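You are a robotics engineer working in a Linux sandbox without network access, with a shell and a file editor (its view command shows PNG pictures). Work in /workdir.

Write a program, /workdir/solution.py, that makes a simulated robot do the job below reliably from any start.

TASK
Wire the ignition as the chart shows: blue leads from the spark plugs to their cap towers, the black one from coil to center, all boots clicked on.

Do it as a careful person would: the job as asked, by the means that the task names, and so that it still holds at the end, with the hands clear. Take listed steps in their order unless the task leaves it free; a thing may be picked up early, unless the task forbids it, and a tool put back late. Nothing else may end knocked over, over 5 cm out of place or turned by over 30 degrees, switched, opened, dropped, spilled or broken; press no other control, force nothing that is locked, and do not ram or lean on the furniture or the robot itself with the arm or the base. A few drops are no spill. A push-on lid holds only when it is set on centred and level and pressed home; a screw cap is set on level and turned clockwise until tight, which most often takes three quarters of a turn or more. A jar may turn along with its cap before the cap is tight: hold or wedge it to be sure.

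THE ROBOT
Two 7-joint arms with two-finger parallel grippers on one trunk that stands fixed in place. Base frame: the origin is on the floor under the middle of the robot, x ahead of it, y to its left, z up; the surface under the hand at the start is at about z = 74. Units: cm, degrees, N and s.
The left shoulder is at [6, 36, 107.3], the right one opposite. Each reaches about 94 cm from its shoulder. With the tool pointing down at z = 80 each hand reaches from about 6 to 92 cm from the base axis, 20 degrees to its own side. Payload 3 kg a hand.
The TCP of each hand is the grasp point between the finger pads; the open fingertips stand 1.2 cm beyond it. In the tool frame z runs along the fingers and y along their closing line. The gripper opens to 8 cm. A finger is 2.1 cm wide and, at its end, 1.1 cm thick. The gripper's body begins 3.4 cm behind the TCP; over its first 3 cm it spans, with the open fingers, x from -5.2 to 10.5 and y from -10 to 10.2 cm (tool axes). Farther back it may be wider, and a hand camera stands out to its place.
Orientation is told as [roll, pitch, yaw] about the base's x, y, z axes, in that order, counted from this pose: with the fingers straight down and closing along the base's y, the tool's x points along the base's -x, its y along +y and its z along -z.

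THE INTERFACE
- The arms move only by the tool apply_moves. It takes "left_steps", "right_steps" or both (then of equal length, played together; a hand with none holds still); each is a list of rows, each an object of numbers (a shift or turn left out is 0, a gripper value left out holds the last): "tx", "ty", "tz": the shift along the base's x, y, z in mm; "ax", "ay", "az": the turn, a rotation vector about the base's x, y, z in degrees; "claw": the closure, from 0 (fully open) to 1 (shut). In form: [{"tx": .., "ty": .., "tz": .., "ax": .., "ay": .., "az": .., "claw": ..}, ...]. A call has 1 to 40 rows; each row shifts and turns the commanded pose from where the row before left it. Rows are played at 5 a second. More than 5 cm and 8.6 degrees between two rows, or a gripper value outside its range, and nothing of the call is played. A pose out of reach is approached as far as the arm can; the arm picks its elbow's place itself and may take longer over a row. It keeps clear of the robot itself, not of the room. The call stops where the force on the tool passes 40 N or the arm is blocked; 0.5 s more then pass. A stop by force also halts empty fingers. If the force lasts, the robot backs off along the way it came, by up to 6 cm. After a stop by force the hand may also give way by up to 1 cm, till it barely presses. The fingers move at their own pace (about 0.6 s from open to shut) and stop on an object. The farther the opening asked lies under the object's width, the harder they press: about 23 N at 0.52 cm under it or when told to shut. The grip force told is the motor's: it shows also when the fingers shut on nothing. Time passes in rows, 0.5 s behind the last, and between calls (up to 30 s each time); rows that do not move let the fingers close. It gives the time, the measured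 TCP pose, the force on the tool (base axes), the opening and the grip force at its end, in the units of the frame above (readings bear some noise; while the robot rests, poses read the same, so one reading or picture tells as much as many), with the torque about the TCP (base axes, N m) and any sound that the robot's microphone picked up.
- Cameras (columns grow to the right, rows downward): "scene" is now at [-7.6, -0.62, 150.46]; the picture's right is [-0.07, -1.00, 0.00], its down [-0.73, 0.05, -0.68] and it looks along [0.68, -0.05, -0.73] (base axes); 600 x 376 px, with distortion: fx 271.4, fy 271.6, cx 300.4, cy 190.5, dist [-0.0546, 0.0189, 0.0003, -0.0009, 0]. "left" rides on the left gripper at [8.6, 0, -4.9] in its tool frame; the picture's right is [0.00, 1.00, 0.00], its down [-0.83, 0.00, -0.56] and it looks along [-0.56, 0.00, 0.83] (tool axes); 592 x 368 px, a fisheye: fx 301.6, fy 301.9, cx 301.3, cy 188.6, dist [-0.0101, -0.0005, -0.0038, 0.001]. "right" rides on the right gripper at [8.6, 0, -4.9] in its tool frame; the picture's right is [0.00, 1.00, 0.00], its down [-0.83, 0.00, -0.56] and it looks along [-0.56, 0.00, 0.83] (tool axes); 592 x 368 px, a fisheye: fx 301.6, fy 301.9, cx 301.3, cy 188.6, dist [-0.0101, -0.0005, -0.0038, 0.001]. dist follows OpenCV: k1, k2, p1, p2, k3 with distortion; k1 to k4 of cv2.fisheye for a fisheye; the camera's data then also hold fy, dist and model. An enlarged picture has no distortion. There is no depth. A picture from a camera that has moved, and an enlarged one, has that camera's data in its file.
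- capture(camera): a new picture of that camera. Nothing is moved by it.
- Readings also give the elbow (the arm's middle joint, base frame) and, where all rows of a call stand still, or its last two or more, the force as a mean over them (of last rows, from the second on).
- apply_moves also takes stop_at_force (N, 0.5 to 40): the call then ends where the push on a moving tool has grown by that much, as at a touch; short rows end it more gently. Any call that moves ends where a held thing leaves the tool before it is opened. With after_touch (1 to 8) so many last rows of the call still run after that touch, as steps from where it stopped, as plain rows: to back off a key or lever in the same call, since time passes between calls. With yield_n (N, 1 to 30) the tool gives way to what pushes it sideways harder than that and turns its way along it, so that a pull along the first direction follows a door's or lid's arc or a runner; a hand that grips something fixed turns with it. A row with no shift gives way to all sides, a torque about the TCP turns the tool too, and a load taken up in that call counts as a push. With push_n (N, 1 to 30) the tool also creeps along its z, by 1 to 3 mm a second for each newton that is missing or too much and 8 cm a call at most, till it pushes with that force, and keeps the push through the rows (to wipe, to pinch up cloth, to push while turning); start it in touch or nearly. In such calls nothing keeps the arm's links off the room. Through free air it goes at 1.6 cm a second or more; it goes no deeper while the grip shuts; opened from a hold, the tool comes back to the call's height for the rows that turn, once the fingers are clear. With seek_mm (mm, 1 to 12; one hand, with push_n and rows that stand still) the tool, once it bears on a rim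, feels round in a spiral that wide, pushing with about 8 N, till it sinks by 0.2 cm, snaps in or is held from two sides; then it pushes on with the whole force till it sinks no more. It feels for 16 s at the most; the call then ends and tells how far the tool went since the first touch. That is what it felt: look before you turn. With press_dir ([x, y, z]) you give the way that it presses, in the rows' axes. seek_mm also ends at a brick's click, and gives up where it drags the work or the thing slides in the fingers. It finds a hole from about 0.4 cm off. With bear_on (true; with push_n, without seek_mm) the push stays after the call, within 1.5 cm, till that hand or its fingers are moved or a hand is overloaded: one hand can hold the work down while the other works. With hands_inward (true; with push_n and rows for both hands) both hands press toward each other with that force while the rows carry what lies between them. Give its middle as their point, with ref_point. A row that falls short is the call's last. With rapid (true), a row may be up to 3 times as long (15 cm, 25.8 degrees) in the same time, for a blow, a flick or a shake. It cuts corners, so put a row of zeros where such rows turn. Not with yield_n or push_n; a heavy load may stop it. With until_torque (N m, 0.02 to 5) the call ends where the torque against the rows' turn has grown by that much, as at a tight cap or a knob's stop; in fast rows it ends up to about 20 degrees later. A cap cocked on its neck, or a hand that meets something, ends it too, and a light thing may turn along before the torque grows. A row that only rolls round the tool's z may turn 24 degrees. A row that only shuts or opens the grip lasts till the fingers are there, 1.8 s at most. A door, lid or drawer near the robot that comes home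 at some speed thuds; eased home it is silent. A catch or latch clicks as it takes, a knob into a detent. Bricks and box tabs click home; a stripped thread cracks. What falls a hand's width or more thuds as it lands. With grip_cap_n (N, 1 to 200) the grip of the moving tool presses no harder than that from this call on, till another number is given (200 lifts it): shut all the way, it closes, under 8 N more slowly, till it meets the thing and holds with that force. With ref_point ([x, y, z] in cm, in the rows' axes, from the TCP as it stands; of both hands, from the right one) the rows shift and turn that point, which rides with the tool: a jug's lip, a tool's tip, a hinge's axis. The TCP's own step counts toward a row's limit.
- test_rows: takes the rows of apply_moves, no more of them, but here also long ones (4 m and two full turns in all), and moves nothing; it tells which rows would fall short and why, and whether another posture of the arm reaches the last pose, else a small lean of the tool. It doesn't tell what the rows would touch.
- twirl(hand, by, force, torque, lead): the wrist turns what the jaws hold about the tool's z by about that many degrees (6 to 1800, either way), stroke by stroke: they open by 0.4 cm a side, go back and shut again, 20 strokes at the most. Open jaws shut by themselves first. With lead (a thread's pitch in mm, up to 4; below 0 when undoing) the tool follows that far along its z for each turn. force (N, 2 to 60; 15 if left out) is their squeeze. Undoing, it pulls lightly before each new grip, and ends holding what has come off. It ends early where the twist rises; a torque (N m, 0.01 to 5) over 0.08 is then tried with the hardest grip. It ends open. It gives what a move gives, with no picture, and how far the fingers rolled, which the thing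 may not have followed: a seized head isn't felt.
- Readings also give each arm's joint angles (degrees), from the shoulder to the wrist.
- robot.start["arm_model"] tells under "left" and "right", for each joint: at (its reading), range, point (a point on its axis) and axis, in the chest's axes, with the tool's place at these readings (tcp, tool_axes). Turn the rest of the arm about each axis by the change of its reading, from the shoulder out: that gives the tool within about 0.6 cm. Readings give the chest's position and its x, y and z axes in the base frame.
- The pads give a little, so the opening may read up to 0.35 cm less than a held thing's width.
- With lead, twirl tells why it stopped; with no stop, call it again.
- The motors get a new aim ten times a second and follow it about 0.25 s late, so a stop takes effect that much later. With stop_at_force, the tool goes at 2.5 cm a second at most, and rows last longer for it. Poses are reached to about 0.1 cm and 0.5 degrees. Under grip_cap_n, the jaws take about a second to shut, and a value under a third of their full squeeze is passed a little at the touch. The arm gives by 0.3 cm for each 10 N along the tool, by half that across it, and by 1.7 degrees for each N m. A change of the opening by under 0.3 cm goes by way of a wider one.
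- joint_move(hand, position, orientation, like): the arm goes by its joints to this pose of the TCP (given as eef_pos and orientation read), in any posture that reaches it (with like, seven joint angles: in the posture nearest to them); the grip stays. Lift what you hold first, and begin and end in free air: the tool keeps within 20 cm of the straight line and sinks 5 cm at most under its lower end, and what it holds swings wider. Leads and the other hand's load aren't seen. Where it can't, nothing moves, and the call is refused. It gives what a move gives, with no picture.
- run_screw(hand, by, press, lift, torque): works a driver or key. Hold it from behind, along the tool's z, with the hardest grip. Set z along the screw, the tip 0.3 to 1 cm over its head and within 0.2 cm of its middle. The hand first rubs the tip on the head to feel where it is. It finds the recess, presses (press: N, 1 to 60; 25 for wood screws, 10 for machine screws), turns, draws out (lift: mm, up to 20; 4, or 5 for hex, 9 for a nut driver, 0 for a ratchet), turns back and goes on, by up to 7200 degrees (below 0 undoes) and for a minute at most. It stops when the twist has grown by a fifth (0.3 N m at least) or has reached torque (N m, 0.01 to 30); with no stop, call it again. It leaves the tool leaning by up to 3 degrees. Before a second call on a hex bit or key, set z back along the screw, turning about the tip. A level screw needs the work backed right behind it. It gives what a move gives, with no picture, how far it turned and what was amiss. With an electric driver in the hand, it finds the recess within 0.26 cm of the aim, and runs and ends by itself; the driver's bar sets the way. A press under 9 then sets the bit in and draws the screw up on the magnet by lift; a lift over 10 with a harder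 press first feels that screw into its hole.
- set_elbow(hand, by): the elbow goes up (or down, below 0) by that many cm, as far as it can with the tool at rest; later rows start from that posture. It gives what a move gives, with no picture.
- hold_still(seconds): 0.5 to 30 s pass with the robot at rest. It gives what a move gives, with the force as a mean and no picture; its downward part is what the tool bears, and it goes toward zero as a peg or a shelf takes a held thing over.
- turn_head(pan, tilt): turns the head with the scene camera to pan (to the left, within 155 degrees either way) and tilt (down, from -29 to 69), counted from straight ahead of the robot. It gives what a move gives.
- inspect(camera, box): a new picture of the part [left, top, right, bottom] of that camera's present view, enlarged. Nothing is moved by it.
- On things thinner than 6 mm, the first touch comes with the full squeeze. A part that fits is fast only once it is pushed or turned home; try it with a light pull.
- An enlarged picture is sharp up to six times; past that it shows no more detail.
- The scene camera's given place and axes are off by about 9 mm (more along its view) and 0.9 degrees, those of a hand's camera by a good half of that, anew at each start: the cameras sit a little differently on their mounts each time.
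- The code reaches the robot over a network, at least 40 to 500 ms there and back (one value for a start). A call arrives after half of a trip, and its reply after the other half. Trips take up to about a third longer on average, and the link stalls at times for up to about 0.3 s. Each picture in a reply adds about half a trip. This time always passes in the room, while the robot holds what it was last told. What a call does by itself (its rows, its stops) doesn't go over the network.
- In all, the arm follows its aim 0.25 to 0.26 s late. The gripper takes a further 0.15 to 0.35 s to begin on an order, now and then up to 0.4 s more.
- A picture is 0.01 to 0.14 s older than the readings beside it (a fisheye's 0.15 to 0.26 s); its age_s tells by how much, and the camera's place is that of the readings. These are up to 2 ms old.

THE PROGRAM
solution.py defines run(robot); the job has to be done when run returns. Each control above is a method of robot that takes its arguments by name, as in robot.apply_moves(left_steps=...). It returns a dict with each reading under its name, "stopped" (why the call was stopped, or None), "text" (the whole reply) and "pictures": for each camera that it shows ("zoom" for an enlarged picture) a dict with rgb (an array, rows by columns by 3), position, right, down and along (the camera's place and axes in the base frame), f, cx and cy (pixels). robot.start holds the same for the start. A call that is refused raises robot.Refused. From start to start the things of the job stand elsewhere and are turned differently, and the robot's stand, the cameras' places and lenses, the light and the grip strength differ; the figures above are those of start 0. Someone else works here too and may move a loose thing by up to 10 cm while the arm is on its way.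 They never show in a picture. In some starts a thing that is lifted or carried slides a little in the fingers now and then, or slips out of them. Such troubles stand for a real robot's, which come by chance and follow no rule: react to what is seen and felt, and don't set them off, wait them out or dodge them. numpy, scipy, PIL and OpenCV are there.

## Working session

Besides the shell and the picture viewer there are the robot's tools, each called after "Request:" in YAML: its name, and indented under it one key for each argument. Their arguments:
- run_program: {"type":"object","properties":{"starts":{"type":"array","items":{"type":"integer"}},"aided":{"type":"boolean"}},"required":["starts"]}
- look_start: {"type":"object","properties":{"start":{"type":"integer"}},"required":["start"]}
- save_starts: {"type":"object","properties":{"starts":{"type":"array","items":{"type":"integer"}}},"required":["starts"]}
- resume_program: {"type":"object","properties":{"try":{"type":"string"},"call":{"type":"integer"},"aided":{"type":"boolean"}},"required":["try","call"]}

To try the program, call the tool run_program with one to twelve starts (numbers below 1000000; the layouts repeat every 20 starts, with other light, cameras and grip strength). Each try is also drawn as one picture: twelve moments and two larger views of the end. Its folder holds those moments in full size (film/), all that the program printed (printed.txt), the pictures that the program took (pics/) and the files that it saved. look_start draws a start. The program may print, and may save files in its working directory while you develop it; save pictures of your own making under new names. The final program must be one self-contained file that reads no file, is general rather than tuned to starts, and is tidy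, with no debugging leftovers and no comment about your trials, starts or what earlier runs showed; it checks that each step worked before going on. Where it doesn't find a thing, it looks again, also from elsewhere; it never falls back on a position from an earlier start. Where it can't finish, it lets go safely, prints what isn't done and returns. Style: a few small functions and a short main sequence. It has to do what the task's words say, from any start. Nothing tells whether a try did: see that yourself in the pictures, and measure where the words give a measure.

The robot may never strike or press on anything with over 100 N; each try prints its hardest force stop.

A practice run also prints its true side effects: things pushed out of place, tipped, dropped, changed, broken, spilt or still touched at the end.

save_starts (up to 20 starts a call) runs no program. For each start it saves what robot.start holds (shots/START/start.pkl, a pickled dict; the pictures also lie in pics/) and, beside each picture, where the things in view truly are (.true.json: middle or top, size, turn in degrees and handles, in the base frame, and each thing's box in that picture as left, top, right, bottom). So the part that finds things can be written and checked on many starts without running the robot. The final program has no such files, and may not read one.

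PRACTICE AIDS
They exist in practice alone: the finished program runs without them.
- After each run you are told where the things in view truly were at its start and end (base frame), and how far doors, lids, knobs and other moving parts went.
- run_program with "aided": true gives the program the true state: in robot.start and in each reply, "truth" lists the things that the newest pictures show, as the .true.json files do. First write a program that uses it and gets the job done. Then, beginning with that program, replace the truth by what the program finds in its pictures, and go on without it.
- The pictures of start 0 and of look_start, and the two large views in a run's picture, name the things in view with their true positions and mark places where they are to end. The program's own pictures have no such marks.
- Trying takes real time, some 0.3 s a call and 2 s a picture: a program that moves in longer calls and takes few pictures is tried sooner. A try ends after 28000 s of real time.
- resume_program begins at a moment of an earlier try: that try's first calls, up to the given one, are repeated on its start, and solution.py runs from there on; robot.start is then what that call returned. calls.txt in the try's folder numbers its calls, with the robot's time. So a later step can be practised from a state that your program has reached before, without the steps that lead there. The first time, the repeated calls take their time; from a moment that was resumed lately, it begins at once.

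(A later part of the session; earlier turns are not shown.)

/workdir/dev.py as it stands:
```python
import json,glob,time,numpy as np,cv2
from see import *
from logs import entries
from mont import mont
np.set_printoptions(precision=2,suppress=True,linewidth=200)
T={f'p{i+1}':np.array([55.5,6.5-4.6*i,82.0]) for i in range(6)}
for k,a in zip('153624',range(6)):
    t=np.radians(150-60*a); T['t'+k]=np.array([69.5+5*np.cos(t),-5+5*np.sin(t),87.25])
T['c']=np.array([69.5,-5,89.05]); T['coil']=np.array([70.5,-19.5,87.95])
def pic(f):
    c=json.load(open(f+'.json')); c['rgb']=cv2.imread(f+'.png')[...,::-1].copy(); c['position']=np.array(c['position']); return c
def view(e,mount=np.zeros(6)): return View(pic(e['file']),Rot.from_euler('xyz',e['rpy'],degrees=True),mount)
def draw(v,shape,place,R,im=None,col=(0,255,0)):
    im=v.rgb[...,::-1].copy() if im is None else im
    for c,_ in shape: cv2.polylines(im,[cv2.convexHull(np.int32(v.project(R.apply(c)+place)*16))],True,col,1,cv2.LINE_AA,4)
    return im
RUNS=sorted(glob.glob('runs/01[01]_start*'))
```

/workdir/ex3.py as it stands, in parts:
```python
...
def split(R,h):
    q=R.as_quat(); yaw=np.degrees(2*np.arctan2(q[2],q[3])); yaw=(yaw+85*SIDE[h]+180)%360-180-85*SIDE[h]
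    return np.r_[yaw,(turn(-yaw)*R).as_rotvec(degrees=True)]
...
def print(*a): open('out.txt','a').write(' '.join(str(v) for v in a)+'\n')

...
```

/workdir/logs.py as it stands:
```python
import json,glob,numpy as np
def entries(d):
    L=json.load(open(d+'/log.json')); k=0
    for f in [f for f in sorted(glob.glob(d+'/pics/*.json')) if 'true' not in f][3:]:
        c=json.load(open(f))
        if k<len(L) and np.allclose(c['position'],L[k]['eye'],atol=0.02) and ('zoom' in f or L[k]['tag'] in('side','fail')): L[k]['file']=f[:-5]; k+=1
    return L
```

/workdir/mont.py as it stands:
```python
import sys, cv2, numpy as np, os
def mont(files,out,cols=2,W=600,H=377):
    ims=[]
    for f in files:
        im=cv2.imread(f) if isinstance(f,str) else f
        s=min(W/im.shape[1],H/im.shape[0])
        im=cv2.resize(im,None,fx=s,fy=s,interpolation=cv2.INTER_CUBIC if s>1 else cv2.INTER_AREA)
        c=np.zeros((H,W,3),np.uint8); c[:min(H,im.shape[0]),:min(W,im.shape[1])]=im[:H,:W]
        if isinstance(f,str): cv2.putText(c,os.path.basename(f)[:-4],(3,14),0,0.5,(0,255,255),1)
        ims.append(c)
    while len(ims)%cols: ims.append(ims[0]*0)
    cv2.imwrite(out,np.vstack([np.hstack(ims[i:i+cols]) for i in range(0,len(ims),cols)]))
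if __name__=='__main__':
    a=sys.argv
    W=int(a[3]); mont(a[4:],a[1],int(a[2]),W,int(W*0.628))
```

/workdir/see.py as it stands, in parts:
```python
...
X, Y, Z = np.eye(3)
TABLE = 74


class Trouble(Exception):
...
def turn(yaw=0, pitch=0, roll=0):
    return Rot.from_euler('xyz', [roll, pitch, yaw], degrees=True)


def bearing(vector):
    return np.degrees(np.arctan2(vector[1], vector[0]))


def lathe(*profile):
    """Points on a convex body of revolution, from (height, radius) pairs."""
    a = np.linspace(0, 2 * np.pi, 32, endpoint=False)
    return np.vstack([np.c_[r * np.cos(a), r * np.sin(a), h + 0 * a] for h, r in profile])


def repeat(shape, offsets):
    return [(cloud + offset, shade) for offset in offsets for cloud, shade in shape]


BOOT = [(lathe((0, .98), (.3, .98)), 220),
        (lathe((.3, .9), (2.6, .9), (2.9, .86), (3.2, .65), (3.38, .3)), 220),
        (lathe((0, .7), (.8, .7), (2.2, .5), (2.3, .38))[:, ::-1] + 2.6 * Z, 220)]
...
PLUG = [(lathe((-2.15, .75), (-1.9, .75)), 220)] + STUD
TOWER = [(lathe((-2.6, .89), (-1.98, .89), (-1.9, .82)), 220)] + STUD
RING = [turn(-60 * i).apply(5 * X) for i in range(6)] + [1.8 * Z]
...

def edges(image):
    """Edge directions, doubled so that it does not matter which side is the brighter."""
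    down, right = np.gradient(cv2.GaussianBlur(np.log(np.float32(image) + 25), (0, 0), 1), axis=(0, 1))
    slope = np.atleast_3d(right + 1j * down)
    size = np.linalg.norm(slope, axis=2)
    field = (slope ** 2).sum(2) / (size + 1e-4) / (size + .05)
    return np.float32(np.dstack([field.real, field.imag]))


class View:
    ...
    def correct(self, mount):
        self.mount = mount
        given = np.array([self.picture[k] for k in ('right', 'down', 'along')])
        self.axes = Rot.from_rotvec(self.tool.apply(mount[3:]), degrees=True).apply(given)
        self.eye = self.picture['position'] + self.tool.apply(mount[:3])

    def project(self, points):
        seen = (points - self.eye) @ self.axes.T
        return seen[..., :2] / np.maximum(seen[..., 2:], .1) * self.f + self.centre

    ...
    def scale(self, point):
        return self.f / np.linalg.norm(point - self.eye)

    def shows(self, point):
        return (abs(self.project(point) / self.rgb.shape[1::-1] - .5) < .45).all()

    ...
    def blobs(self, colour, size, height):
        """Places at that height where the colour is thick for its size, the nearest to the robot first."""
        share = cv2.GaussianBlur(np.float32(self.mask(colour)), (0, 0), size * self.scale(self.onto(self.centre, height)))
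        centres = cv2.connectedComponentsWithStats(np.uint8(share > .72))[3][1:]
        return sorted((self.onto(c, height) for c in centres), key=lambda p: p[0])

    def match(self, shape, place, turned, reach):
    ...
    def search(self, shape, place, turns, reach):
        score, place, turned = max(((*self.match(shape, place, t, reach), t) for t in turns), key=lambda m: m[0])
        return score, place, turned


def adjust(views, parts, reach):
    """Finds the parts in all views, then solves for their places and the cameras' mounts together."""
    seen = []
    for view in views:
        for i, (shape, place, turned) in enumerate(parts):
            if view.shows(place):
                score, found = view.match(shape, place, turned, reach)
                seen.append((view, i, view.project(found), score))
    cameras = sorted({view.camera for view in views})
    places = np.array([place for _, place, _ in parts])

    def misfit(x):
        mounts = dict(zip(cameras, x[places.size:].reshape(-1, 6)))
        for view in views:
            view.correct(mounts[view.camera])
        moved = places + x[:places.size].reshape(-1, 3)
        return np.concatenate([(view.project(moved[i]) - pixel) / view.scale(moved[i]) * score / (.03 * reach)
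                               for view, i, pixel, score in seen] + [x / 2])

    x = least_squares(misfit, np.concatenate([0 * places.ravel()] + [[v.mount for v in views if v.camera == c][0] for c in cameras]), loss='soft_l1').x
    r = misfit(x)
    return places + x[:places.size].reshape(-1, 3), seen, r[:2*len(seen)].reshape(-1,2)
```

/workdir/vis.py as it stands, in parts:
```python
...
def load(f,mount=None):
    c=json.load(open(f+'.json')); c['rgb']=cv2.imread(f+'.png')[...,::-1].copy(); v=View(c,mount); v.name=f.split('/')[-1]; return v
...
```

View /workdir/v/a.png

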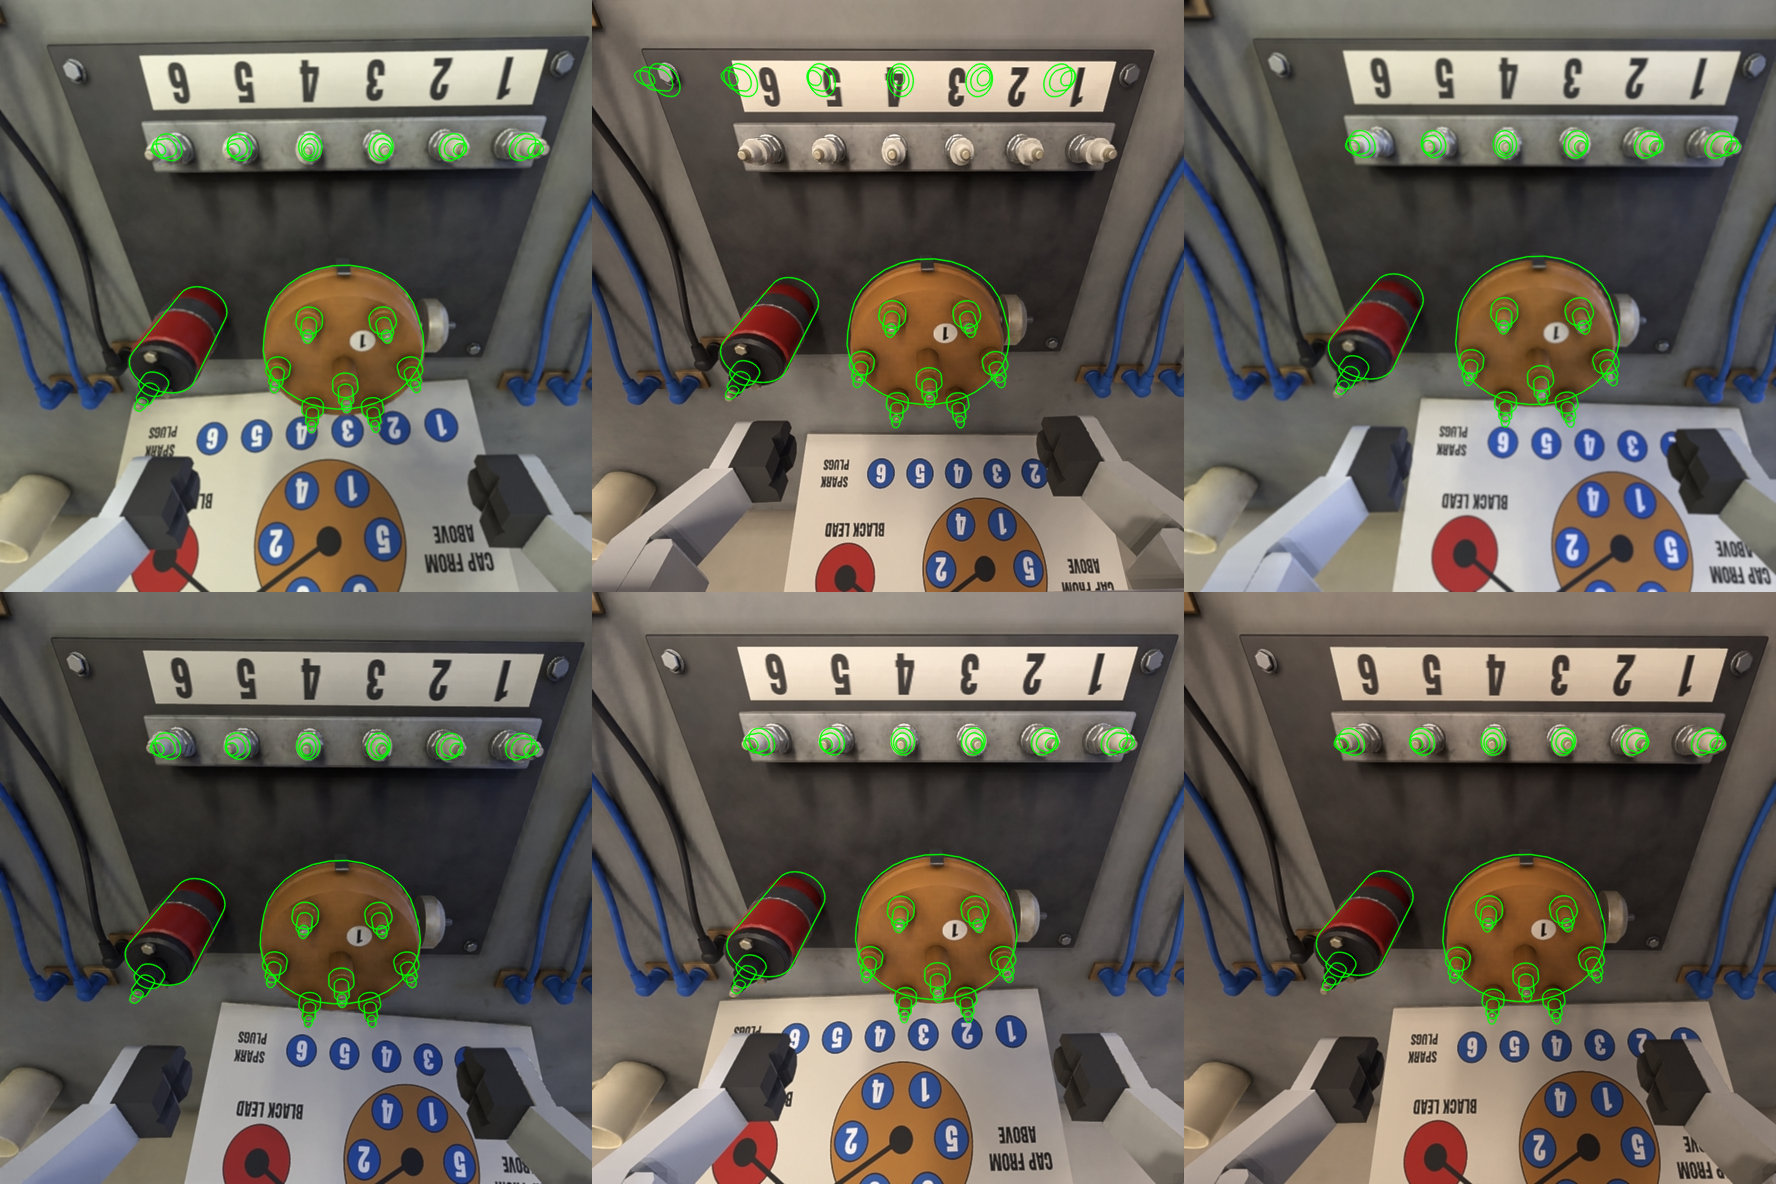

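```bash
cd /workdir && python3 - <<'E'
s=open('see.py').read()
a=s.index("RING = "); b=s.index("def edges")
s=s[:a]+'''RING = np.array([turn(150 - 60 * i).apply(5 * X) for i in range(6)] + [1.8 * Z])
ROW = np.array([4.6 * (2.5 - i) * Y for i in range(6)])
CAP = [(lathe((-6.5, 6.5), (-4, 6.5)), 20)] + repeat(TOWER, RING)
COIL = [(lathe((-12.6, 2.5), (-4.4, 2.5)), 20)] + TOWER
PARTS = [(CAP, 0 * X), (repeat(PLUG, ROW), [-14, 0, -5.2]), (COIL, [1, -14.5, .7])]
BOARD = sum((repeat(shape, [offset]) for shape, offset in PARTS), [])


'''+s[b:]
open('see.py','w').write(s)
E
cat > t3.py <<'E'
from dev import *
import pickle,sys
ims=[]; MOUNT={}
TT=np.array([T[k] for k in 't1 t5 t3 t6 t2 t4 c p1 p2 p3 p4 p5 p6 coil'.split()])
for r in RUNS:
    L=[e for e in entries(r) if e['tag']=='survey']; V=[view(e) for e in L]
    for v,e in zip(V,L): v.camera=e['hand']
    sc=View(pic(r+'/pics/005_zoom')); sc.camera='scene'
    t=time.time()
    o=sc.blobs('orange',2,TABLE+9)
    s,p,R=sc.search(BOARD,o[0]+4.2*Z,[turn(a) for a in range(-30,31,2)],4)
    print(r,'scene',len(o),f'{s:.2f} {p} {bearing(R.apply(X)):.0f}',end=' ')
    v=V[0]
    o=v.blobs('orange',2,TABLE+9)
    s,p,R=v.search(BOARD,o[0]+4.2*Z,[turn(a) for a in range(-30,31,2)],3)
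    print('hand',len(o),f'{s:.2f} {p} {bearing(R.apply(X)):.0f}',round(time.time()-t,1))
    P=[p+R.apply(o) for _,o in PARTS]
    for reach in (2.5,1):
        P,seen,res=adjust(V,[(sh,q,R) for (sh,_),q in zip(PARTS,P)],reach)
        print('   ',P.ravel(),np.median([s[3] for s in seen]).round(2),np.abs(res).max().round(1),round(time.time()-t,1))
    P=np.vstack([P[0]+R.apply(RING),P[1]+R.apply(ROW),P[2]])
    for reach in (.6,.3):
        P,seen,res=adjust(V,[(sh,q,R) for sh,q in zip([TOWER]*7+[PLUG]*6+[TOWER],P)],reach)
        print('   ','err mean',(P-TT).mean(0),'max',np.abs(P-TT).max(0),len(seen),np.median([s[3] for s in seen]).round(2),np.percentile(np.abs(res),[50,90,100]),round(time.time()-t,1))
    print('   ',V[0].mount,V[-1].mount); MOUNT[int(r.split('start')[1])]={'left':V[0].mount,'right':V[-1].mount}
pickle.dump(MOUNT,open('mount.pkl','wb'))
E
python3 t3.py
```

```text
runs/010_start1 scene 1 0.20 [65.69 -4.51 87.49] 0 hand 1 0.27 [69.41 -4.78 87.68] 0 2.5
    [ 69.64  -4.97  86.96  55.31  -5.11  81.73  70.75 -19.71  87.71] 0.28 1.4 3.2
    [ 69.74  -4.76  87.26  55.18  -5.14  82.15  72.35 -20.74  87.11] 0.32 6.2 3.8
    err mean [ 0.04 -0.06 -0.19] max [0.31 0.32 0.45] 103 0.3 [ 0.36  1.35 11.71] 6.5
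    err mean [-0.   -0.06 -0.1 ] max [0.13 0.14 0.34] 103 0.3 [0.62 2.07 3.91] 8.1
    [ 0.03 -0.12 -0.63  0.   -0.04 -0.54] [ 0.44  0.35  0.25 -0.19 -0.18  0.43]
runs/011_start10 scene 1 0.25 [69.36 -5.16 87.46] 0 hand 1 0.14 [69.09 -5.36 87.91] 0 2.4
    [ 69.52  -4.99  87.08  55.39  -4.98  82.26  70.45 -19.59  87.72] 0.23 3.6 3.2
    [ 69.5   -4.86  86.95  55.34  -5.1   82.18  70.65 -19.35  87.65] 0.27 6.4 3.9
    err mean [-0.06 -0.09 -0.07] max [0.17 0.26 0.44] 103 0.3 [0.41 1.13 8.8 ] 5.4
    err mean [-0.06 -0.08 -0.03] max [0.14 0.19 0.22] 104 0.3 [0.66 2.09 7.79] 7.0
    [ 0.08 -0.13  0.48  1.23  0.52  0.02] [ 0.15 -0.23 -0.29  0.03 -0.71  0.12]
runs/011_start11 scene 1 0.26 [69.31 -5.84 87.51] 0 hand 1 0.18 [68.77 -4.08 87.89] 0 2.7
    [ 69.51  -4.88  87.22  55.37  -4.98  82.48  70.28 -19.26  87.84] 0.19 3.2 3.5
    [ 69.6   -4.95  87.12  55.35  -5.04  82.22  70.5  -19.56  87.74] 0.31 3.8 4.2
    err mean [-0.04  0.   -0.07] max [0.14 0.06 0.37] 104 0.29 [0.4  1.16 8.38] 6.0
    err mean [-0.04 -0.01 -0.05] max [0.15 0.05 0.41] 103 0.28 [ 0.68  2.47 13.52] 7.2
    [ 0.2  -0.85  0.14 -0.22 -0.33 -0.07] [-0.09  0.15 -0.06 -0.47 -0.19 -0.01]
runs/011_start2 scene 1 0.21 [68.51 -3.62 87.47] 0 hand 1 0.26 [69.57 -5.17 87.65] 0 2.9
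    [ 69.62  -4.96  87.06  55.32  -4.95  81.84  70.56 -19.69  87.83] 0.29 5.5 3.7
    [ 69.6   -4.96  87.19  55.33  -5.    81.98  70.7  -19.86  87.98] 0.29 1.9 4.5
    err mean [-0.01  0.05 -0.19] max [0.11 0.56 0.86] 104 0.28 [0.36 1.14 8.72] 6.9
    err mean [-0.04  0.04 -0.1 ] max [0.12 0.12 0.38] 103 0.28 [0.54 1.95 9.03] 9.1
    [-0.09  0.16 -0.46 -0.16  0.24  0.51] [ 0.69 -0.52 -0.71  0.44  0.15  0.13]
runs/011_start3 scene 1 0.26 [71.74 -4.42 87.43] 0 hand 1 0.27 [69.23 -5.05 87.84] 0 2.7
    [ 69.69  -5.03  87.12  55.4   -5.02  82.16  70.59 -19.73  87.71] 0.29 0.3 3.5
    [ 69.8   -4.83  87.14  55.21  -5.11  82.21  71.45 -20.08  87.73] 0.34 5.1 4.1
    err mean [ 0.05 -0.03 -0.12] max [0.26 0.19 0.42] 105 0.3 [0.32 1.24 5.78] 6.6
    err mean [ 0.02 -0.06 -0.05] max [0.21 0.14 0.34] 103 0.3 [0.51 1.83 6.03] 8.6
    [ 0.06 -0.01 -0.22 -0.   -0.18 -0.  ] [ 0.05  0.28 -0.34 -0.33  0.3   0.37]
runs/011_start4 scene 2 0.26 [69.62 -5.29 87.53] 0 hand 2 0.20 [69.19 -5.02 87.86] 0 2.6
    [ 69.65  -4.92  87.13  55.3   -4.92  82.22  70.5  -19.65  87.86] 0.28 2.2 3.4
    [ 69.8   -4.67  87.18  55.1   -5.02  82.11  71.77 -20.32  87.35] 0.31 4.0 4.1
    err mean [ 0.03  0.06 -0.25] max [0.27 0.28 0.47] 104 0.29 [ 0.48  1.56 12.39] 6.9
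    err mean [-0.02  0.05 -0.13] max [0.19 0.12 0.38] 103 0.29 [ 0.7   2.16 12.63] 9.5
    [-0.25  0.02  0.   -0.25 -0.54  0.22] [ 0.25 -0.45 -0.44 -0.56 -0.02 -0.03]
runs/011_start5 scene 1 0.26 [69.   -5.14 87.48] 0 hand 1 0.21 [69.57 -4.94 87.91] 0 2.9
    [ 69.54  -4.92  87.21  55.32  -5.12  81.8   70.8  -19.71  87.57] 0.23 2.3 3.7
    [ 69.59  -5.02  87.15  55.35  -5.03  82.14  70.42 -19.56  88.  ] 0.32 8.4 4.4
    err mean [-0.03  0.01 -0.16] max [0.09 0.09 0.37] 104 0.28 [0.37 1.46 9.15] 7.1
    err mean [-0.04 -0.01 -0.11] max [0.12 0.17 0.37] 104 0.28 [0.54 2.36 7.91] 8.6
    [-0.61 -0.09 -0.04 -0.26 -0.44  0.48] [ 0.13  0.68 -0.74  0.17 -0.43  0.21]
runs/011_start6 scene 1 0.25 [69.71 -7.61 87.46] 0 hand 2 0.16 [68.38 -4.93 87.87] 0 3.1
    [ 69.2   -4.87  86.7   54.98  -5.16  84.1   69.82 -18.77  87.39] 0.2 2.0 3.9
    [ 69.57  -5.03  86.59  54.32  -5.2   84.3   69.82 -19.12  87.63] 0.2 3.0 4.7
    err mean [-0.64  0.06  0.54] max [1.75 0.57 2.75] 100 0.25 [ 0.57  2.97 15.3 ] 7.0
    err mean [-0.62  0.03  0.79] max [1.67 0.65 3.45] 97 0.26 [ 0.81  2.94 19.22] 10.0
    [ 0.37 -0.05 -0.42 -0.31 -0.75  0.55] [-0.03 -0.11 -0.36  0.11 -0.51 -0.59]
runs/011_start7 scene 2 0.24 [70.04 -6.66 87.44] 0 hand 1 0.29 [69.41 -4.83 87.8 ] 0 2.7
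    [ 69.72  -5.01  87.03  55.41  -5.03  82.04  70.59 -19.72  87.7 ] 0.31 0.3 3.6
    [ 69.73  -4.98  87.07  55.36  -5.09  82.07  70.68 -19.66  88.14] 0.32 10.0 4.3
    err mean [ 0.06 -0.04 -0.21] max [0.19 0.13 0.43] 104 0.29 [0.34 1.14 9.19] 6.7
    err mean [ 0.04 -0.05 -0.15] max [0.15 0.16 0.4 ] 103 0.29 [0.52 1.98 5.36] 8.3
    [-0.15 -0.22 -0.5  -0.2  -0.45  0.24] [ 0.28 -0.5  -0.22 -0.39 -0.17  0.29]
runs/011_start8 scene 1 0.24 [70.81 -2.39 87.45] 2 hand 1 0.25 [68.79 -4.64 87.86] 0 2.8
    [ 69.44  -5.03  87.13  55.46  -4.94  82.32  70.23 -19.28  87.74] 0.23 3.6 3.5
    [ 69.6   -5.02  86.88  55.46  -5.03  82.03  70.38 -19.4   87.59] 0.24 3.3 4.2
    err mean [-0.02 -0.04 -0.12] max [0.14 0.17 0.42] 103 0.29 [0.34 1.13 8.8 ] 7.0
    err mean [-0.02 -0.06 -0.05] max [0.13 0.16 0.28] 103 0.3 [0.55 1.92 4.03] 8.6
    [ 0.33 -0.47 -0.41  0.25 -0.67 -0.37] [ 0.04 -0.3   0.38  0.57 -0.18  0.05]
runs/011_start9 scene 1 0.26 [68.8  -4.47 87.59] 0 hand 1 0.22 [69.47 -4.13 87.86] 0 2.5
    [ 69.69  -4.81  86.92  55.36  -4.97  82.33  70.42 -19.31  87.7 ] 0.21 3.3 3.1
    [ 69.69  -4.91  87.    55.28  -4.99  82.21  70.6  -19.67  87.75] 0.3 2.4 3.8
    err mean [ 0.02  0.07 -0.23] max [0.6  0.25 0.89] 105 0.27 [0.41 1.53 8.44] 5.5
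    err mean [ 0.03  0.06 -0.19] max [0.82 0.16 1.11] 105 0.28 [0.64 2.5  9.04] 6.8
    [-0.4  -0.72  0.19 -0.31  0.06 -0.18] [-0.26 -0.02  0.32  0.24 -0.18  0.1 ]
```

```bash
cd /workdir && python3 - <<'E'
s=open('see.py').read()
s=s[:s.index("def adjust")]+'''def adjust(views, pose, parts, reach):
    """Finds the parts in all views, then solves for the board's pose (x, y, z, yaw) and the cameras' mounts together."""
    seen = []
    for view in views:
        for shape, offset in parts:
            place = pose[:3] + turn(pose[3]).apply(offset)
            if view.shows(place):
                score, found = view.match(shape, place, turn(pose[3]), reach)
                seen.append((view, offset, view.project(found), score / view.scale(place)))
    mounts = {view.camera: view.mount for view in views}

    def misfit(x):
        mounts.update(zip(mounts, x[4:].reshape(-1, 6)))
        for view in views:
            view.correct(mounts[view.camera])
        return np.concatenate([(view.project(x[:3] + turn(x[3]).apply(offset)) - pixel) * weight / (.04 * reach)
                               for view, offset, pixel, weight in seen] + [x[4:] / 1.5])

    x = least_squares(misfit, np.concatenate([pose, *mounts.values()]), loss='cauchy').x
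    return x[:4], np.abs(misfit(x))[:2*len(seen)]
'''
s=s.replace("BOARD =","TIPS = [(TOWER, p) for p in RING] + [(PLUG, p + PARTS[1][1]) for p in ROW] + [(TOWER, PARTS[2][1])]\nBOARD =")
open('see.py','w').write(s)
E
cat > t3.py <<'E'
from dev import *
import pickle,sys
ims=[]; MOUNT={}
for r in RUNS:
    L=[e for e in entries(r) if e['tag']=='survey']; V=[view(e) for e in L]
    for v,e in zip(V,L): v.camera=e['hand']
    sc=View(pic(r+'/pics/005_zoom')); sc.camera='scene'
    t=time.time()
    v=V[0]
    o=v.blobs('orange',2,TABLE+9)
    s,p,R=v.search(BOARD,o[0]+4.2*Z,[turn(a) for a in range(-30,31,2)],3)
    pose=np.r_[p,bearing(R.apply(X))]; print(r)
    for parts,reach in ((PARTS,2.5),(PARTS,1),(TIPS,.5),(TIPS,.25)):
        pose,res=adjust(V,pose,parts,reach)
        print('   ',pose-[69.5,-5,87.25,0],np.percentile(res,[50,80,95]),round(time.time()-t,1),V[0].mount,V[-1].mount)
    MOUNT[int(r.split('start')[1])]={'left':V[0].mount,'right':V[-1].mount}
pickle.dump(MOUNT,open('mount.pkl','wb'))
E
python3 t3.py
```

```text
runs/010_start1
    [-0.05  0.03 -0.31  0.65] [0.12 0.28 0.64] 2.5 [ 0.21 -0.07 -0.9  -0.14  0.27 -0.33] [ 0.36  0.27 -0.13 -0.25 -0.32  0.88]
    [-0.06  0.13 -0.11  1.25] [0.28 0.61 1.58] 3.1 [ 0.08 -0.16 -0.73 -0.15  0.02  0.57] [ 0.47  0.25  0.1  -0.18 -0.18  1.62]
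    [-0.04 -0.07 -0.14  0.01] [0.49 1.13 1.89] 4.4 [-0.07 -0.11 -0.79  0.   -0.47 -0.7 ] [ 0.32  0.32  0.09 -0.1  -0.67  0.28]
    [-0.03 -0.08 -0.14 -0.04] [0.97 2.14 3.28] 5.5 [-0.08 -0.14 -0.79  0.06 -0.51 -0.74] [ 0.31  0.3   0.1  -0.05 -0.68  0.25]
runs/011_start10
    [-0.03  0.02 -0.08 -0.09] [0.18 0.37 1.17] 2.7 [-0.13  0.12 -0.31  0.5  -0.84  0.11] [ 0.17 -0.02 -0.27 -0.27 -0.55  0.1 ]
    [-0.07  0.02 -0.13  0.32] [0.18 0.42 0.67] 3.4 [-0.13  0.07  0.23  0.75 -0.14  0.19] [-0.04 -0.09 -0.34 -0.41 -1.18  0.44]
    [-0.06 -0.06 -0.08  0.04] [0.45 0.95 1.33] 4.4 [-0.06 -0.05  0.54  1.04  0.2  -0.02] [-0.01 -0.18 -0.22 -0.1  -1.08  0.08]
    [-0.06 -0.05 -0.11  0.06] [0.83 1.95 3.16] 6.0 [-0.06 -0.07  0.53  1.08  0.24  0.04] [ 0.   -0.21 -0.25 -0.01 -1.06  0.14]
runs/011_start11
    [-0.07  0.09 -0.04 -0.19] [0.1  0.24 0.53] 2.7 [ 0.24 -0.75  0.03 -0.37 -0.2  -0.02] [-0.15  0.15 -0.13 -0.51 -0.25  0.1 ]
    [-0.03  0.05 -0.1   0.18] [0.35 0.51 0.89] 3.4 [ 0.16 -0.78  0.08 -0.59 -0.49  0.34] [-0.25  0.11 -0.18 -0.45 -0.66  0.46]
    [-0.05 -0.   -0.11 -0.09] [0.47 1.01 1.84] 4.5 [ 0.07 -0.79  0.08 -0.36 -0.68 -0.11] [-0.25  0.18 -0.11 -0.51 -0.61 -0.02]
    [-0.05 -0.   -0.12 -0.08] [0.87 2.05 3.48] 5.4 [ 0.03 -0.79  0.07 -0.37 -0.75 -0.09] [-0.26  0.16 -0.12 -0.47 -0.63 -0.01]
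runs/011_start2
    [-0.07  0.02 -0.16  0.04] [0.16 0.36 0.75] 2.6 [-0.01  0.08 -0.51  0.04  0.48  0.46] [ 0.87 -0.51 -0.83  0.94  0.42 -0.32]
    [-0.04  0.11 -0.14  0.54] [0.27 0.52 0.64] 3.2 [-0.03  0.14 -0.53 -0.23  0.28  1.  ] [ 0.65 -0.45 -0.87  0.07 -0.19  0.53]
    [-0.06  0.06 -0.14  0.16] [0.41 1.   1.86] 4.7 [-0.17  0.2  -0.58 -0.21 -0.1   0.44] [ 0.6  -0.46 -0.82  0.37 -0.21  0.07]
    [-0.06  0.07 -0.16  0.19] [0.83 1.99 3.29] 5.6 [-0.2   0.2  -0.61 -0.2  -0.16  0.45] [ 0.59 -0.47 -0.83  0.38 -0.22  0.1 ]
runs/011_start3
    [ 0.03 -0.02 -0.11 -0.05] [0.1  0.2  0.32] 2.5 [ 0.    0.06 -0.35 -0.19 -0.37  0.17] [-0.08  0.34 -0.51 -0.52 -0.21  0.39]
    [ 0.01  0.09 -0.11  0.79] [0.26 0.57 2.31] 3.2 [-0.01  0.   -0.29 -0.23 -0.35  0.92] [-0.06  0.28 -0.48 -0.56 -0.09  1.27]
    [ 0.01 -0.07 -0.09 -0.09] [0.41 0.87 1.73] 4.4 [-0.09  0.03 -0.32 -0.08 -0.67 -0.06] [-0.11  0.28 -0.45 -0.3  -0.24  0.32]
    [ 0.01 -0.08 -0.09 -0.13] [0.72 1.91 3.18] 5.4 [-0.1  -0.01 -0.33  0.01 -0.73 -0.1 ] [-0.11  0.24 -0.44 -0.19 -0.22  0.29]
runs/011_start4
    [-0.04  0.07 -0.07 -0.19] [0.1  0.23 0.43] 2.6 [-0.08  0.08 -0.13 -0.36 -0.26  0.21] [ 0.3  -0.34 -0.5  -0.76  0.02  0.06]
    [-0.03  0.1  -0.11  0.14] [0.22 0.56 1.  ] 3.3 [-0.2   0.14 -0.1  -0.73 -0.56  0.56] [ 0.22 -0.3  -0.56 -1.04 -0.3   0.19]
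    [-0.03  0.04 -0.17 -0.08] [0.43 1.01 2.32] 4.6 [-0.34  0.08 -0.18 -0.38 -0.97  0.24] [ 0.15 -0.38 -0.63 -0.73 -0.49 -0.03]
    [-0.03  0.04 -0.17 -0.11] [0.84 2.01 3.69] 5.6 [-0.34  0.06 -0.18 -0.32 -0.96  0.23] [ 0.15 -0.38 -0.63 -0.75 -0.46 -0.04]
runs/011_start5
    [-0.03  0.02 -0.11  0.35] [0.15 0.3  1.08] 3.2 [-0.49 -0.06 -0.14 -0.33 -0.39  0.51] [ 0.3   0.66 -0.64  0.16 -0.09  0.13]
    [-0.04 -0.03 -0.09 -0.03] [0.22 0.62 1.08] 4.2 [-0.68 -0.02 -0.03 -0.47 -0.74  0.33] [ 0.13  0.36 -0.76  1.31 -0.48  0.16]
    [-0.05 -0.03 -0.15 -0.04] [0.46 0.99 2.04] 5.9 [-0.71 -0.08 -0.04 -0.18 -0.74  0.19] [ 0.02  0.65 -0.76  0.3  -0.81 -0.05]
    [-0.07 -0.01 -0.17  0.  ] [0.92 1.98 3.3 ] 7.5 [-0.72 -0.11 -0.06 -0.1  -0.74  0.26] [-0.01  0.68 -0.77  0.26 -0.81  0.01]
runs/011_start6
    [-0.23  0.16 -0.2  -0.43] [0.27 0.58 2.29] 3.2 [ 0.51 -0.02 -0.13 -0.03 -0.07  0.1 ] [-0.11  0.08 -0.42 -0.25 -0.61 -0.52]
    [-0.07  0.08 -0.2  -0.02] [0.26 0.42 0.71] 3.8 [ 0.38  0.06 -0.01 -0.65 -0.58  0.56] [-0.34 -0.01 -0.21 -0.28 -1.4  -0.37]
    [-0.08  0.02 -0.14 -0.19] [0.53 1.07 1.79] 5.0 [ 0.24  0.06  0.09 -0.46 -0.93  0.17] [-0.28 -0.03  0.05 -0.16 -1.1  -0.7 ]
    [-0.08  0.02 -0.15 -0.16] [0.9  2.05 3.61] 5.9 [ 0.24  0.04  0.1  -0.45 -0.9   0.19] [-0.3  -0.03  0.04 -0.21 -1.16 -0.66]
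runs/011_start7
    [ 0.04 -0.01 -0.15 -0.02] [0.09 0.19 0.3 ] 2.6 [-0.13 -0.11 -0.5  -0.42 -0.42  0.18] [ 0.27 -0.41 -0.27 -0.45 -0.2   0.2 ]
    [ 0.02  0.05 -0.17  0.64] [0.33 0.47 1.68] 3.3 [-0.14 -0.17 -0.48 -0.42 -0.41  0.78] [ 0.25 -0.5  -0.31 -0.45 -0.34  0.85]
    [ 0.03 -0.09 -0.18 -0.03] [0.43 0.91 1.69] 4.5 [-0.26 -0.23 -0.57 -0.12 -0.88  0.05] [ 0.17 -0.49 -0.28 -0.36 -0.59  0.06]
    [ 0.03 -0.1  -0.17 -0.08] [0.75 1.91 3.46] 5.5 [-0.28 -0.24 -0.57 -0.12 -0.94 -0.01] [ 0.16 -0.5  -0.28 -0.34 -0.61  0.02]
runs/011_start8
    [-0.02  0.04 -0.07 -0.27] [0.16 0.26 1.4 ] 2.7 [ 0.37 -0.28 -0.33 -0.06 -0.47 -0.29] [ 0.08 -0.03 -0.05 -0.24 -0.32  0.11]
    [ 0.01 -0.   -0.13  0.11] [0.23 0.41 0.53] 3.4 [ 0.26 -0.37 -0.39 -0.07 -0.88 -0.03] [-0.19 -0.14  0.13  0.06 -0.94  0.35]
    [-0.02 -0.07 -0.13 -0.09] [0.37 0.9  1.5 ] 4.4 [ 0.17 -0.42 -0.4   0.08 -1.07 -0.35] [-0.13 -0.31  0.39  0.6  -0.59  0.06]
    [-0.01 -0.09 -0.16 -0.13] [0.69 1.75 3.17] 5.6 [ 0.13 -0.44 -0.45  0.12 -1.14 -0.38] [-0.14 -0.34  0.36  0.64 -0.65  0.02]
runs/011_start9
    [-0.01  0.1  -0.19 -0.17] [0.11 0.26 0.47] 2.4 [-0.28 -0.68 -0.15 -0.52  0.14  0.12] [-0.19  0.16 -0.1  -0.31 -0.21  0.19]
    [-0.06  0.15 -0.06  0.55] [0.3  0.58 1.82] 3.2 [-0.23 -0.71  0.13 -0.63  0.28  0.74] [-0.21 -0.01  0.1   0.08 -0.29  0.95]
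    [-0.04  0.04 -0.18 -0.14] [0.48 1.09 1.89] 4.7 [-0.45 -0.68 -0.06 -0.38 -0.37 -0.19] [-0.33  0.03  0.05  0.18 -0.64  0.11]
    [-0.04  0.04 -0.19 -0.19] [0.97 2.1  3.75] 5.7 [-0.49 -0.68 -0.09 -0.33 -0.48 -0.26] [-0.34  0.02  0.06  0.19 -0.64  0.08]
```

```bash
cd /workdir && python3 - <<'E'
s=open('see.py').read()
s=s.replace('''

def adjust''','''
    def fit(self, foot, turned, reach):
        """The boot's pose nearest to the one given: score, foot, turn."""
        middle = self.match(BOOT, foot, turned, reach)[1] + turned.apply(MIDDLE)

        def trial(x):
            tried = turned * Rot.from_rotvec(10 * x[1:], degrees=True)
            return *self.match(BOOT, middle + .04 * x[0] * (middle - self.eye) - tried.apply(MIDDLE), tried, .5), tried

        best = minimize(lambda x: STIFF * x[1:] @ x[1:] - trial(x)[0], np.zeros(4), method='Nelder-Mead',
                        options=dict(initial_simplex=np.eye(5, 4) - .2, xatol=.05, maxfev=150))
        return trial(best.x)


def adjust''').replace("TABLE = 74","TABLE = 74\nSTIFF=.002\nMIDDLE=np.array([0,0,1.7])")
open('see.py','w').write(s)
E
cat > t5.py <<'E'
from dev import *
import pickle,sys,see
MOUNT=pickle.load(open('mount.pkl','rb'))
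def small(e,m,P,px=40):
    p=pic(e['file']); k=px/(p['f']/np.linalg.norm(P-p['position']))
    n=int(round(592*k)); k=n/592
    p['rgb']=cv2.resize(p['rgb'],(n,n),interpolation=cv2.INTER_AREA); p['f']*=k; p['cx']=(p['cx']+.5)*k-.5; p['cy']=(p['cy']+.5)*k-.5
    return View(p,Rot.from_euler('xyz',e['rpy'],degrees=True),m)
if __name__=='__main__':
  rng=np.random.default_rng(0); E={}; ims=[]
  for r in ['runs/015_start3','runs/015_start4']:
    for e in entries(r):
        if 'file' not in e or not e['truth'] or e['tag']=='fail': continue
        P=np.array(e['P']); t=min(e['truth'],key=lambda t:np.linalg.norm(t['centre']-P))
        if np.linalg.norm(t['centre']-P)>2: continue
        H=Rot.from_euler('xyz',e['rpy'],degrees=True); R=H*turn(0,7)
        v=small(e,MOUNT[int(r.split('start')[1])][e['hand']],P)
        foot=t['centre']-R.apply([.6,0,1.7])+rng.normal(size=3)*.3; t0=time.time()
        s,f,Rf=v.fit(foot,R*Rot.from_rotvec(rng.normal(size=3)*3,degrees=True),1.5)
        err=R.inv().apply(f+Rf.apply([.6,0,1.7])-t['centre']); rot=(R.inv()*Rf).as_rotvec(degrees=True)
        tag=e['tag']+('%d'%(np.linalg.norm(P-e['pos'])>7) if e['tag']=='hang' else '')
        E.setdefault(tag,[]).append(np.r_[s,err,rot,time.time()-t0])
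        if len(E[tag])<=3: ims.append(draw(v,BOOT,f,Rf))
  for k,a in E.items(): a=np.array(a); print(k,len(a),'mean',a.mean(0),'sd',a.std(0),'min score',a[:,0].min().round(2))
  mont(ims,'v/a.png',6,300,300)
E
python3 t5.py
```

```text
pick 10 mean [ 0.62  0.1   0.01 -0.09  0.26  1.23  0.16  1.8 ] sd [0.01 0.04 0.07 0.06 0.32 0.57 0.29 0.21] min score 0.6
held 30 mean [ 0.51  0.14 -0.01 -0.18  0.03  3.89 -1.    1.9 ] sd [0.03 0.24 0.08 0.14 1.   3.04 6.03 0.28] min score 0.43
hang1 10 mean [ 0.61  0.15 -0.04 -0.19 -0.09  1.21  0.01  2.05] sd [0.03 0.1  0.05 0.07 0.87 0.94 0.78 0.22] min score 0.58
hang0 10 mean [ 0.53  0.32 -0.05 -0.26 -0.21  0.87 -1.78  1.87] sd [0.03 0.22 0.07 0.17 0.65 1.66 3.99 0.36] min score 0.48
caught 10 mean [  0.57   0.25  -0.11  -0.31  -0.39   1.93 -11.47   1.94] sd [0.02 0.15 0.07 0.18 0.61 1.37 4.52 0.42] min score 0.52
hover 21 mean [ 0.53  0.03 -0.03 -0.12 -0.    4.46 -3.96  1.92] sd [0.03 0.16 0.1  0.09 0.78 1.31 7.42 0.3 ] min score 0.48
```

View /workdir/v/a.png

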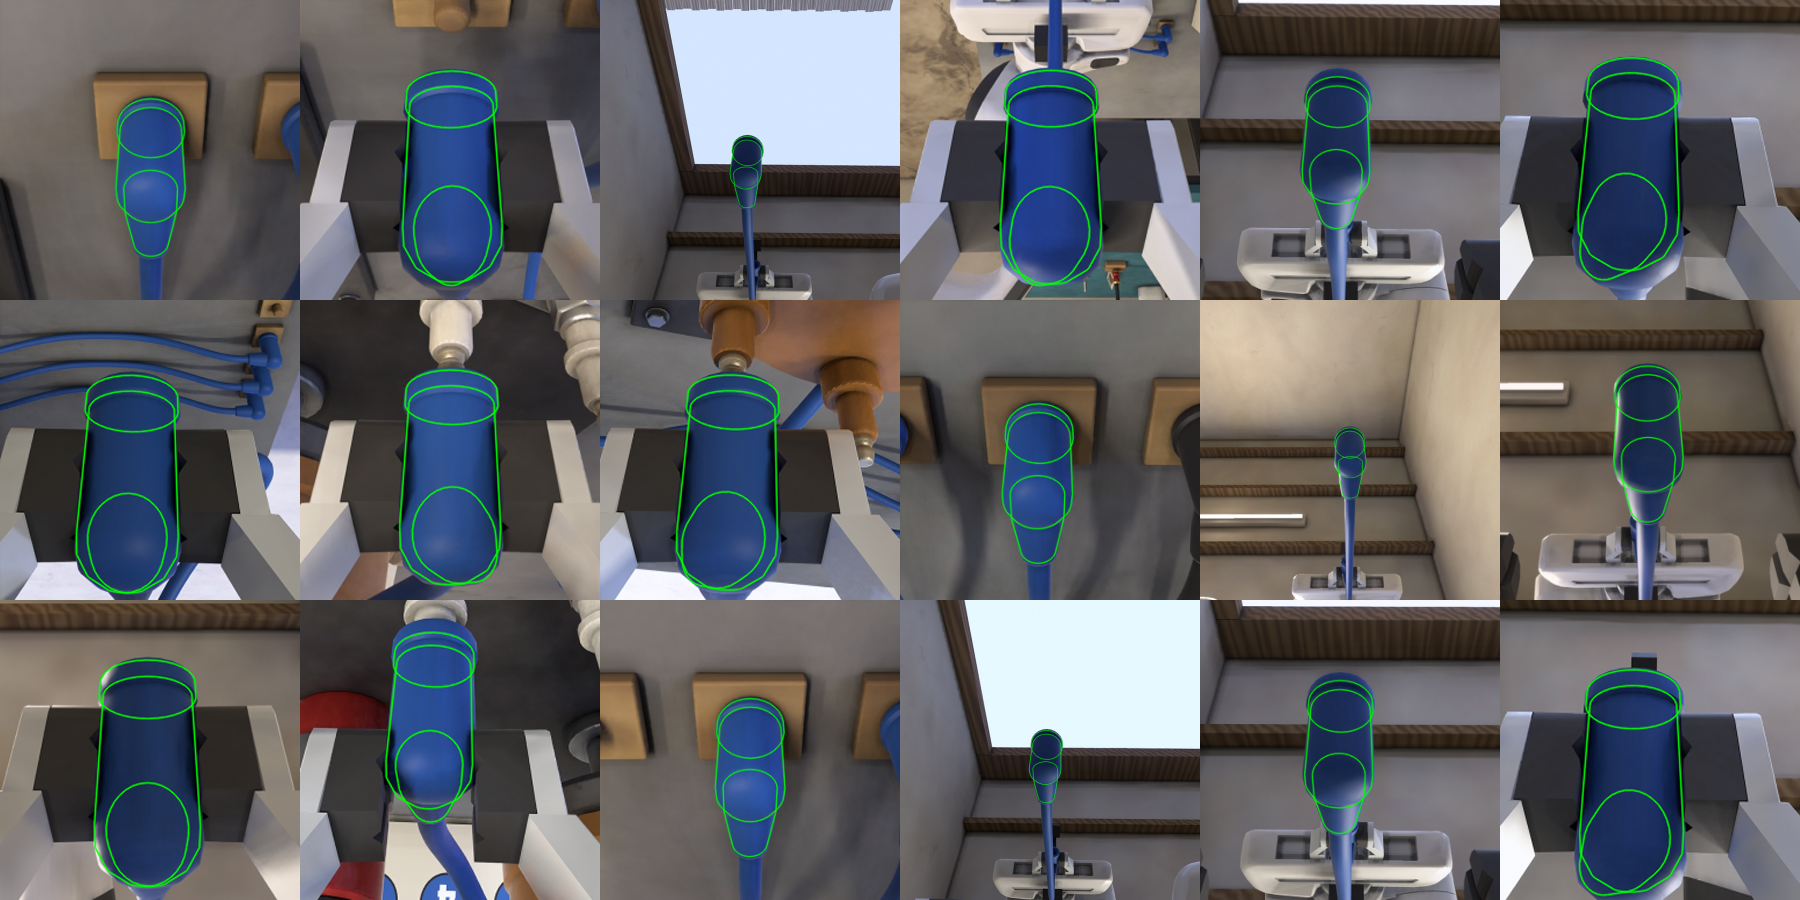

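```bash
cd /workdir && cat > t6.py <<'E'
from t5 import *
D=[]
for r in ['runs/015_start3','runs/015_start4']:
    for e in entries(r):
        if 'file' not in e or not e['truth'] or e['tag'] not in('pick','hang','hover'): continue
        P=np.array(e['P']); t=min(e['truth'],key=lambda t:np.linalg.norm(t['centre']-P))
        if np.linalg.norm(t['centre']-P)>2 or (e['tag']=='hover' and t['tilt']>1): continue
        H=Rot.from_euler('xyz',e['rpy'],degrees=True); R=H*turn(0,7)
        D.append((small(e,MOUNT[int(r.split('start')[1])][e['hand']],P,50),t['centre']-R.apply([.6,0,1.7]),R,e['tag']))
print(len(D))
def shape(x):
    rr,rh,rb,h0,h1,ra,rb2,la,ha,b0=x; a=np.radians([0,22,45,67,85])
    return [(lathe((b0,rr),(rh,rr)),220),(lathe((rh,rb),*zip(h0+(h1-h0)*np.sin(a),rb*np.cos(a))),220),(lathe((0,ra),(.8,ra),(la-.1,rb2),(la,.38))[:,::-1]+ha*Z,220)]
x0=np.array([.98,.3,.9,2.6,3.4,.7,.5,2.3,2.6,0])
def f(x): return -np.mean([v.match(shape(x),p,R,.35)[0] for v,p,R,_ in D[::1]])
x=x0.copy(); best=f(x); print(best)
for st in (.08,.04,.02,.02,.01):
    for i in range(9):
        for sg in (1,-1):
            while True:
                y=x.copy(); y[i]+=sg*st; s=f(y)
                if s<best-1e-4: best,x=s,y
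                else: break
    print(st,x,best)
ims=[]
for v,p,R,tag in D[:12]:
    s,q=v.match(shape(x),p,R,.35); ims.append(draw(v,shape(x),q,R))
for tag in('pick','hang','hover'): print(tag,np.mean([R.inv().apply(v.match(shape(x),p,R,.35)[1]-p) for v,p,R,t in D if t==tag],0))
mont(ims,'v/a.png',4,400,400)
E
time python3 t6.py
```

```text
48
-0.5324373729526997
0.08 [0.98 0.3  0.9  2.84 3.48 0.7  0.5  2.38 2.6  0.  ] -0.5578421925505003
0.04 [0.98 0.34 0.86 2.88 3.48 0.66 0.5  2.38 2.6  0.  ] -0.5773553395022949
0.02 [0.96 0.36 0.86 2.88 3.48 0.68 0.5  2.4  2.6  0.  ] -0.5811895517011484
0.02 [0.96 0.36 0.86 2.9  3.48 0.68 0.5  2.4  2.6  0.  ] -0.5816009920090437
0.01 [0.96 0.36 0.87 2.88 3.48 0.68 0.5  2.4  2.6  0.  ] -0.5834908125301203
pick [-0.04  0.01 -0.03]
hang [-0.05 -0.04 -0.04]
hover [-0.05  0.01 -0.08]
real	1m53.648s
user	1m52.270s
sys	0m1.516s
```

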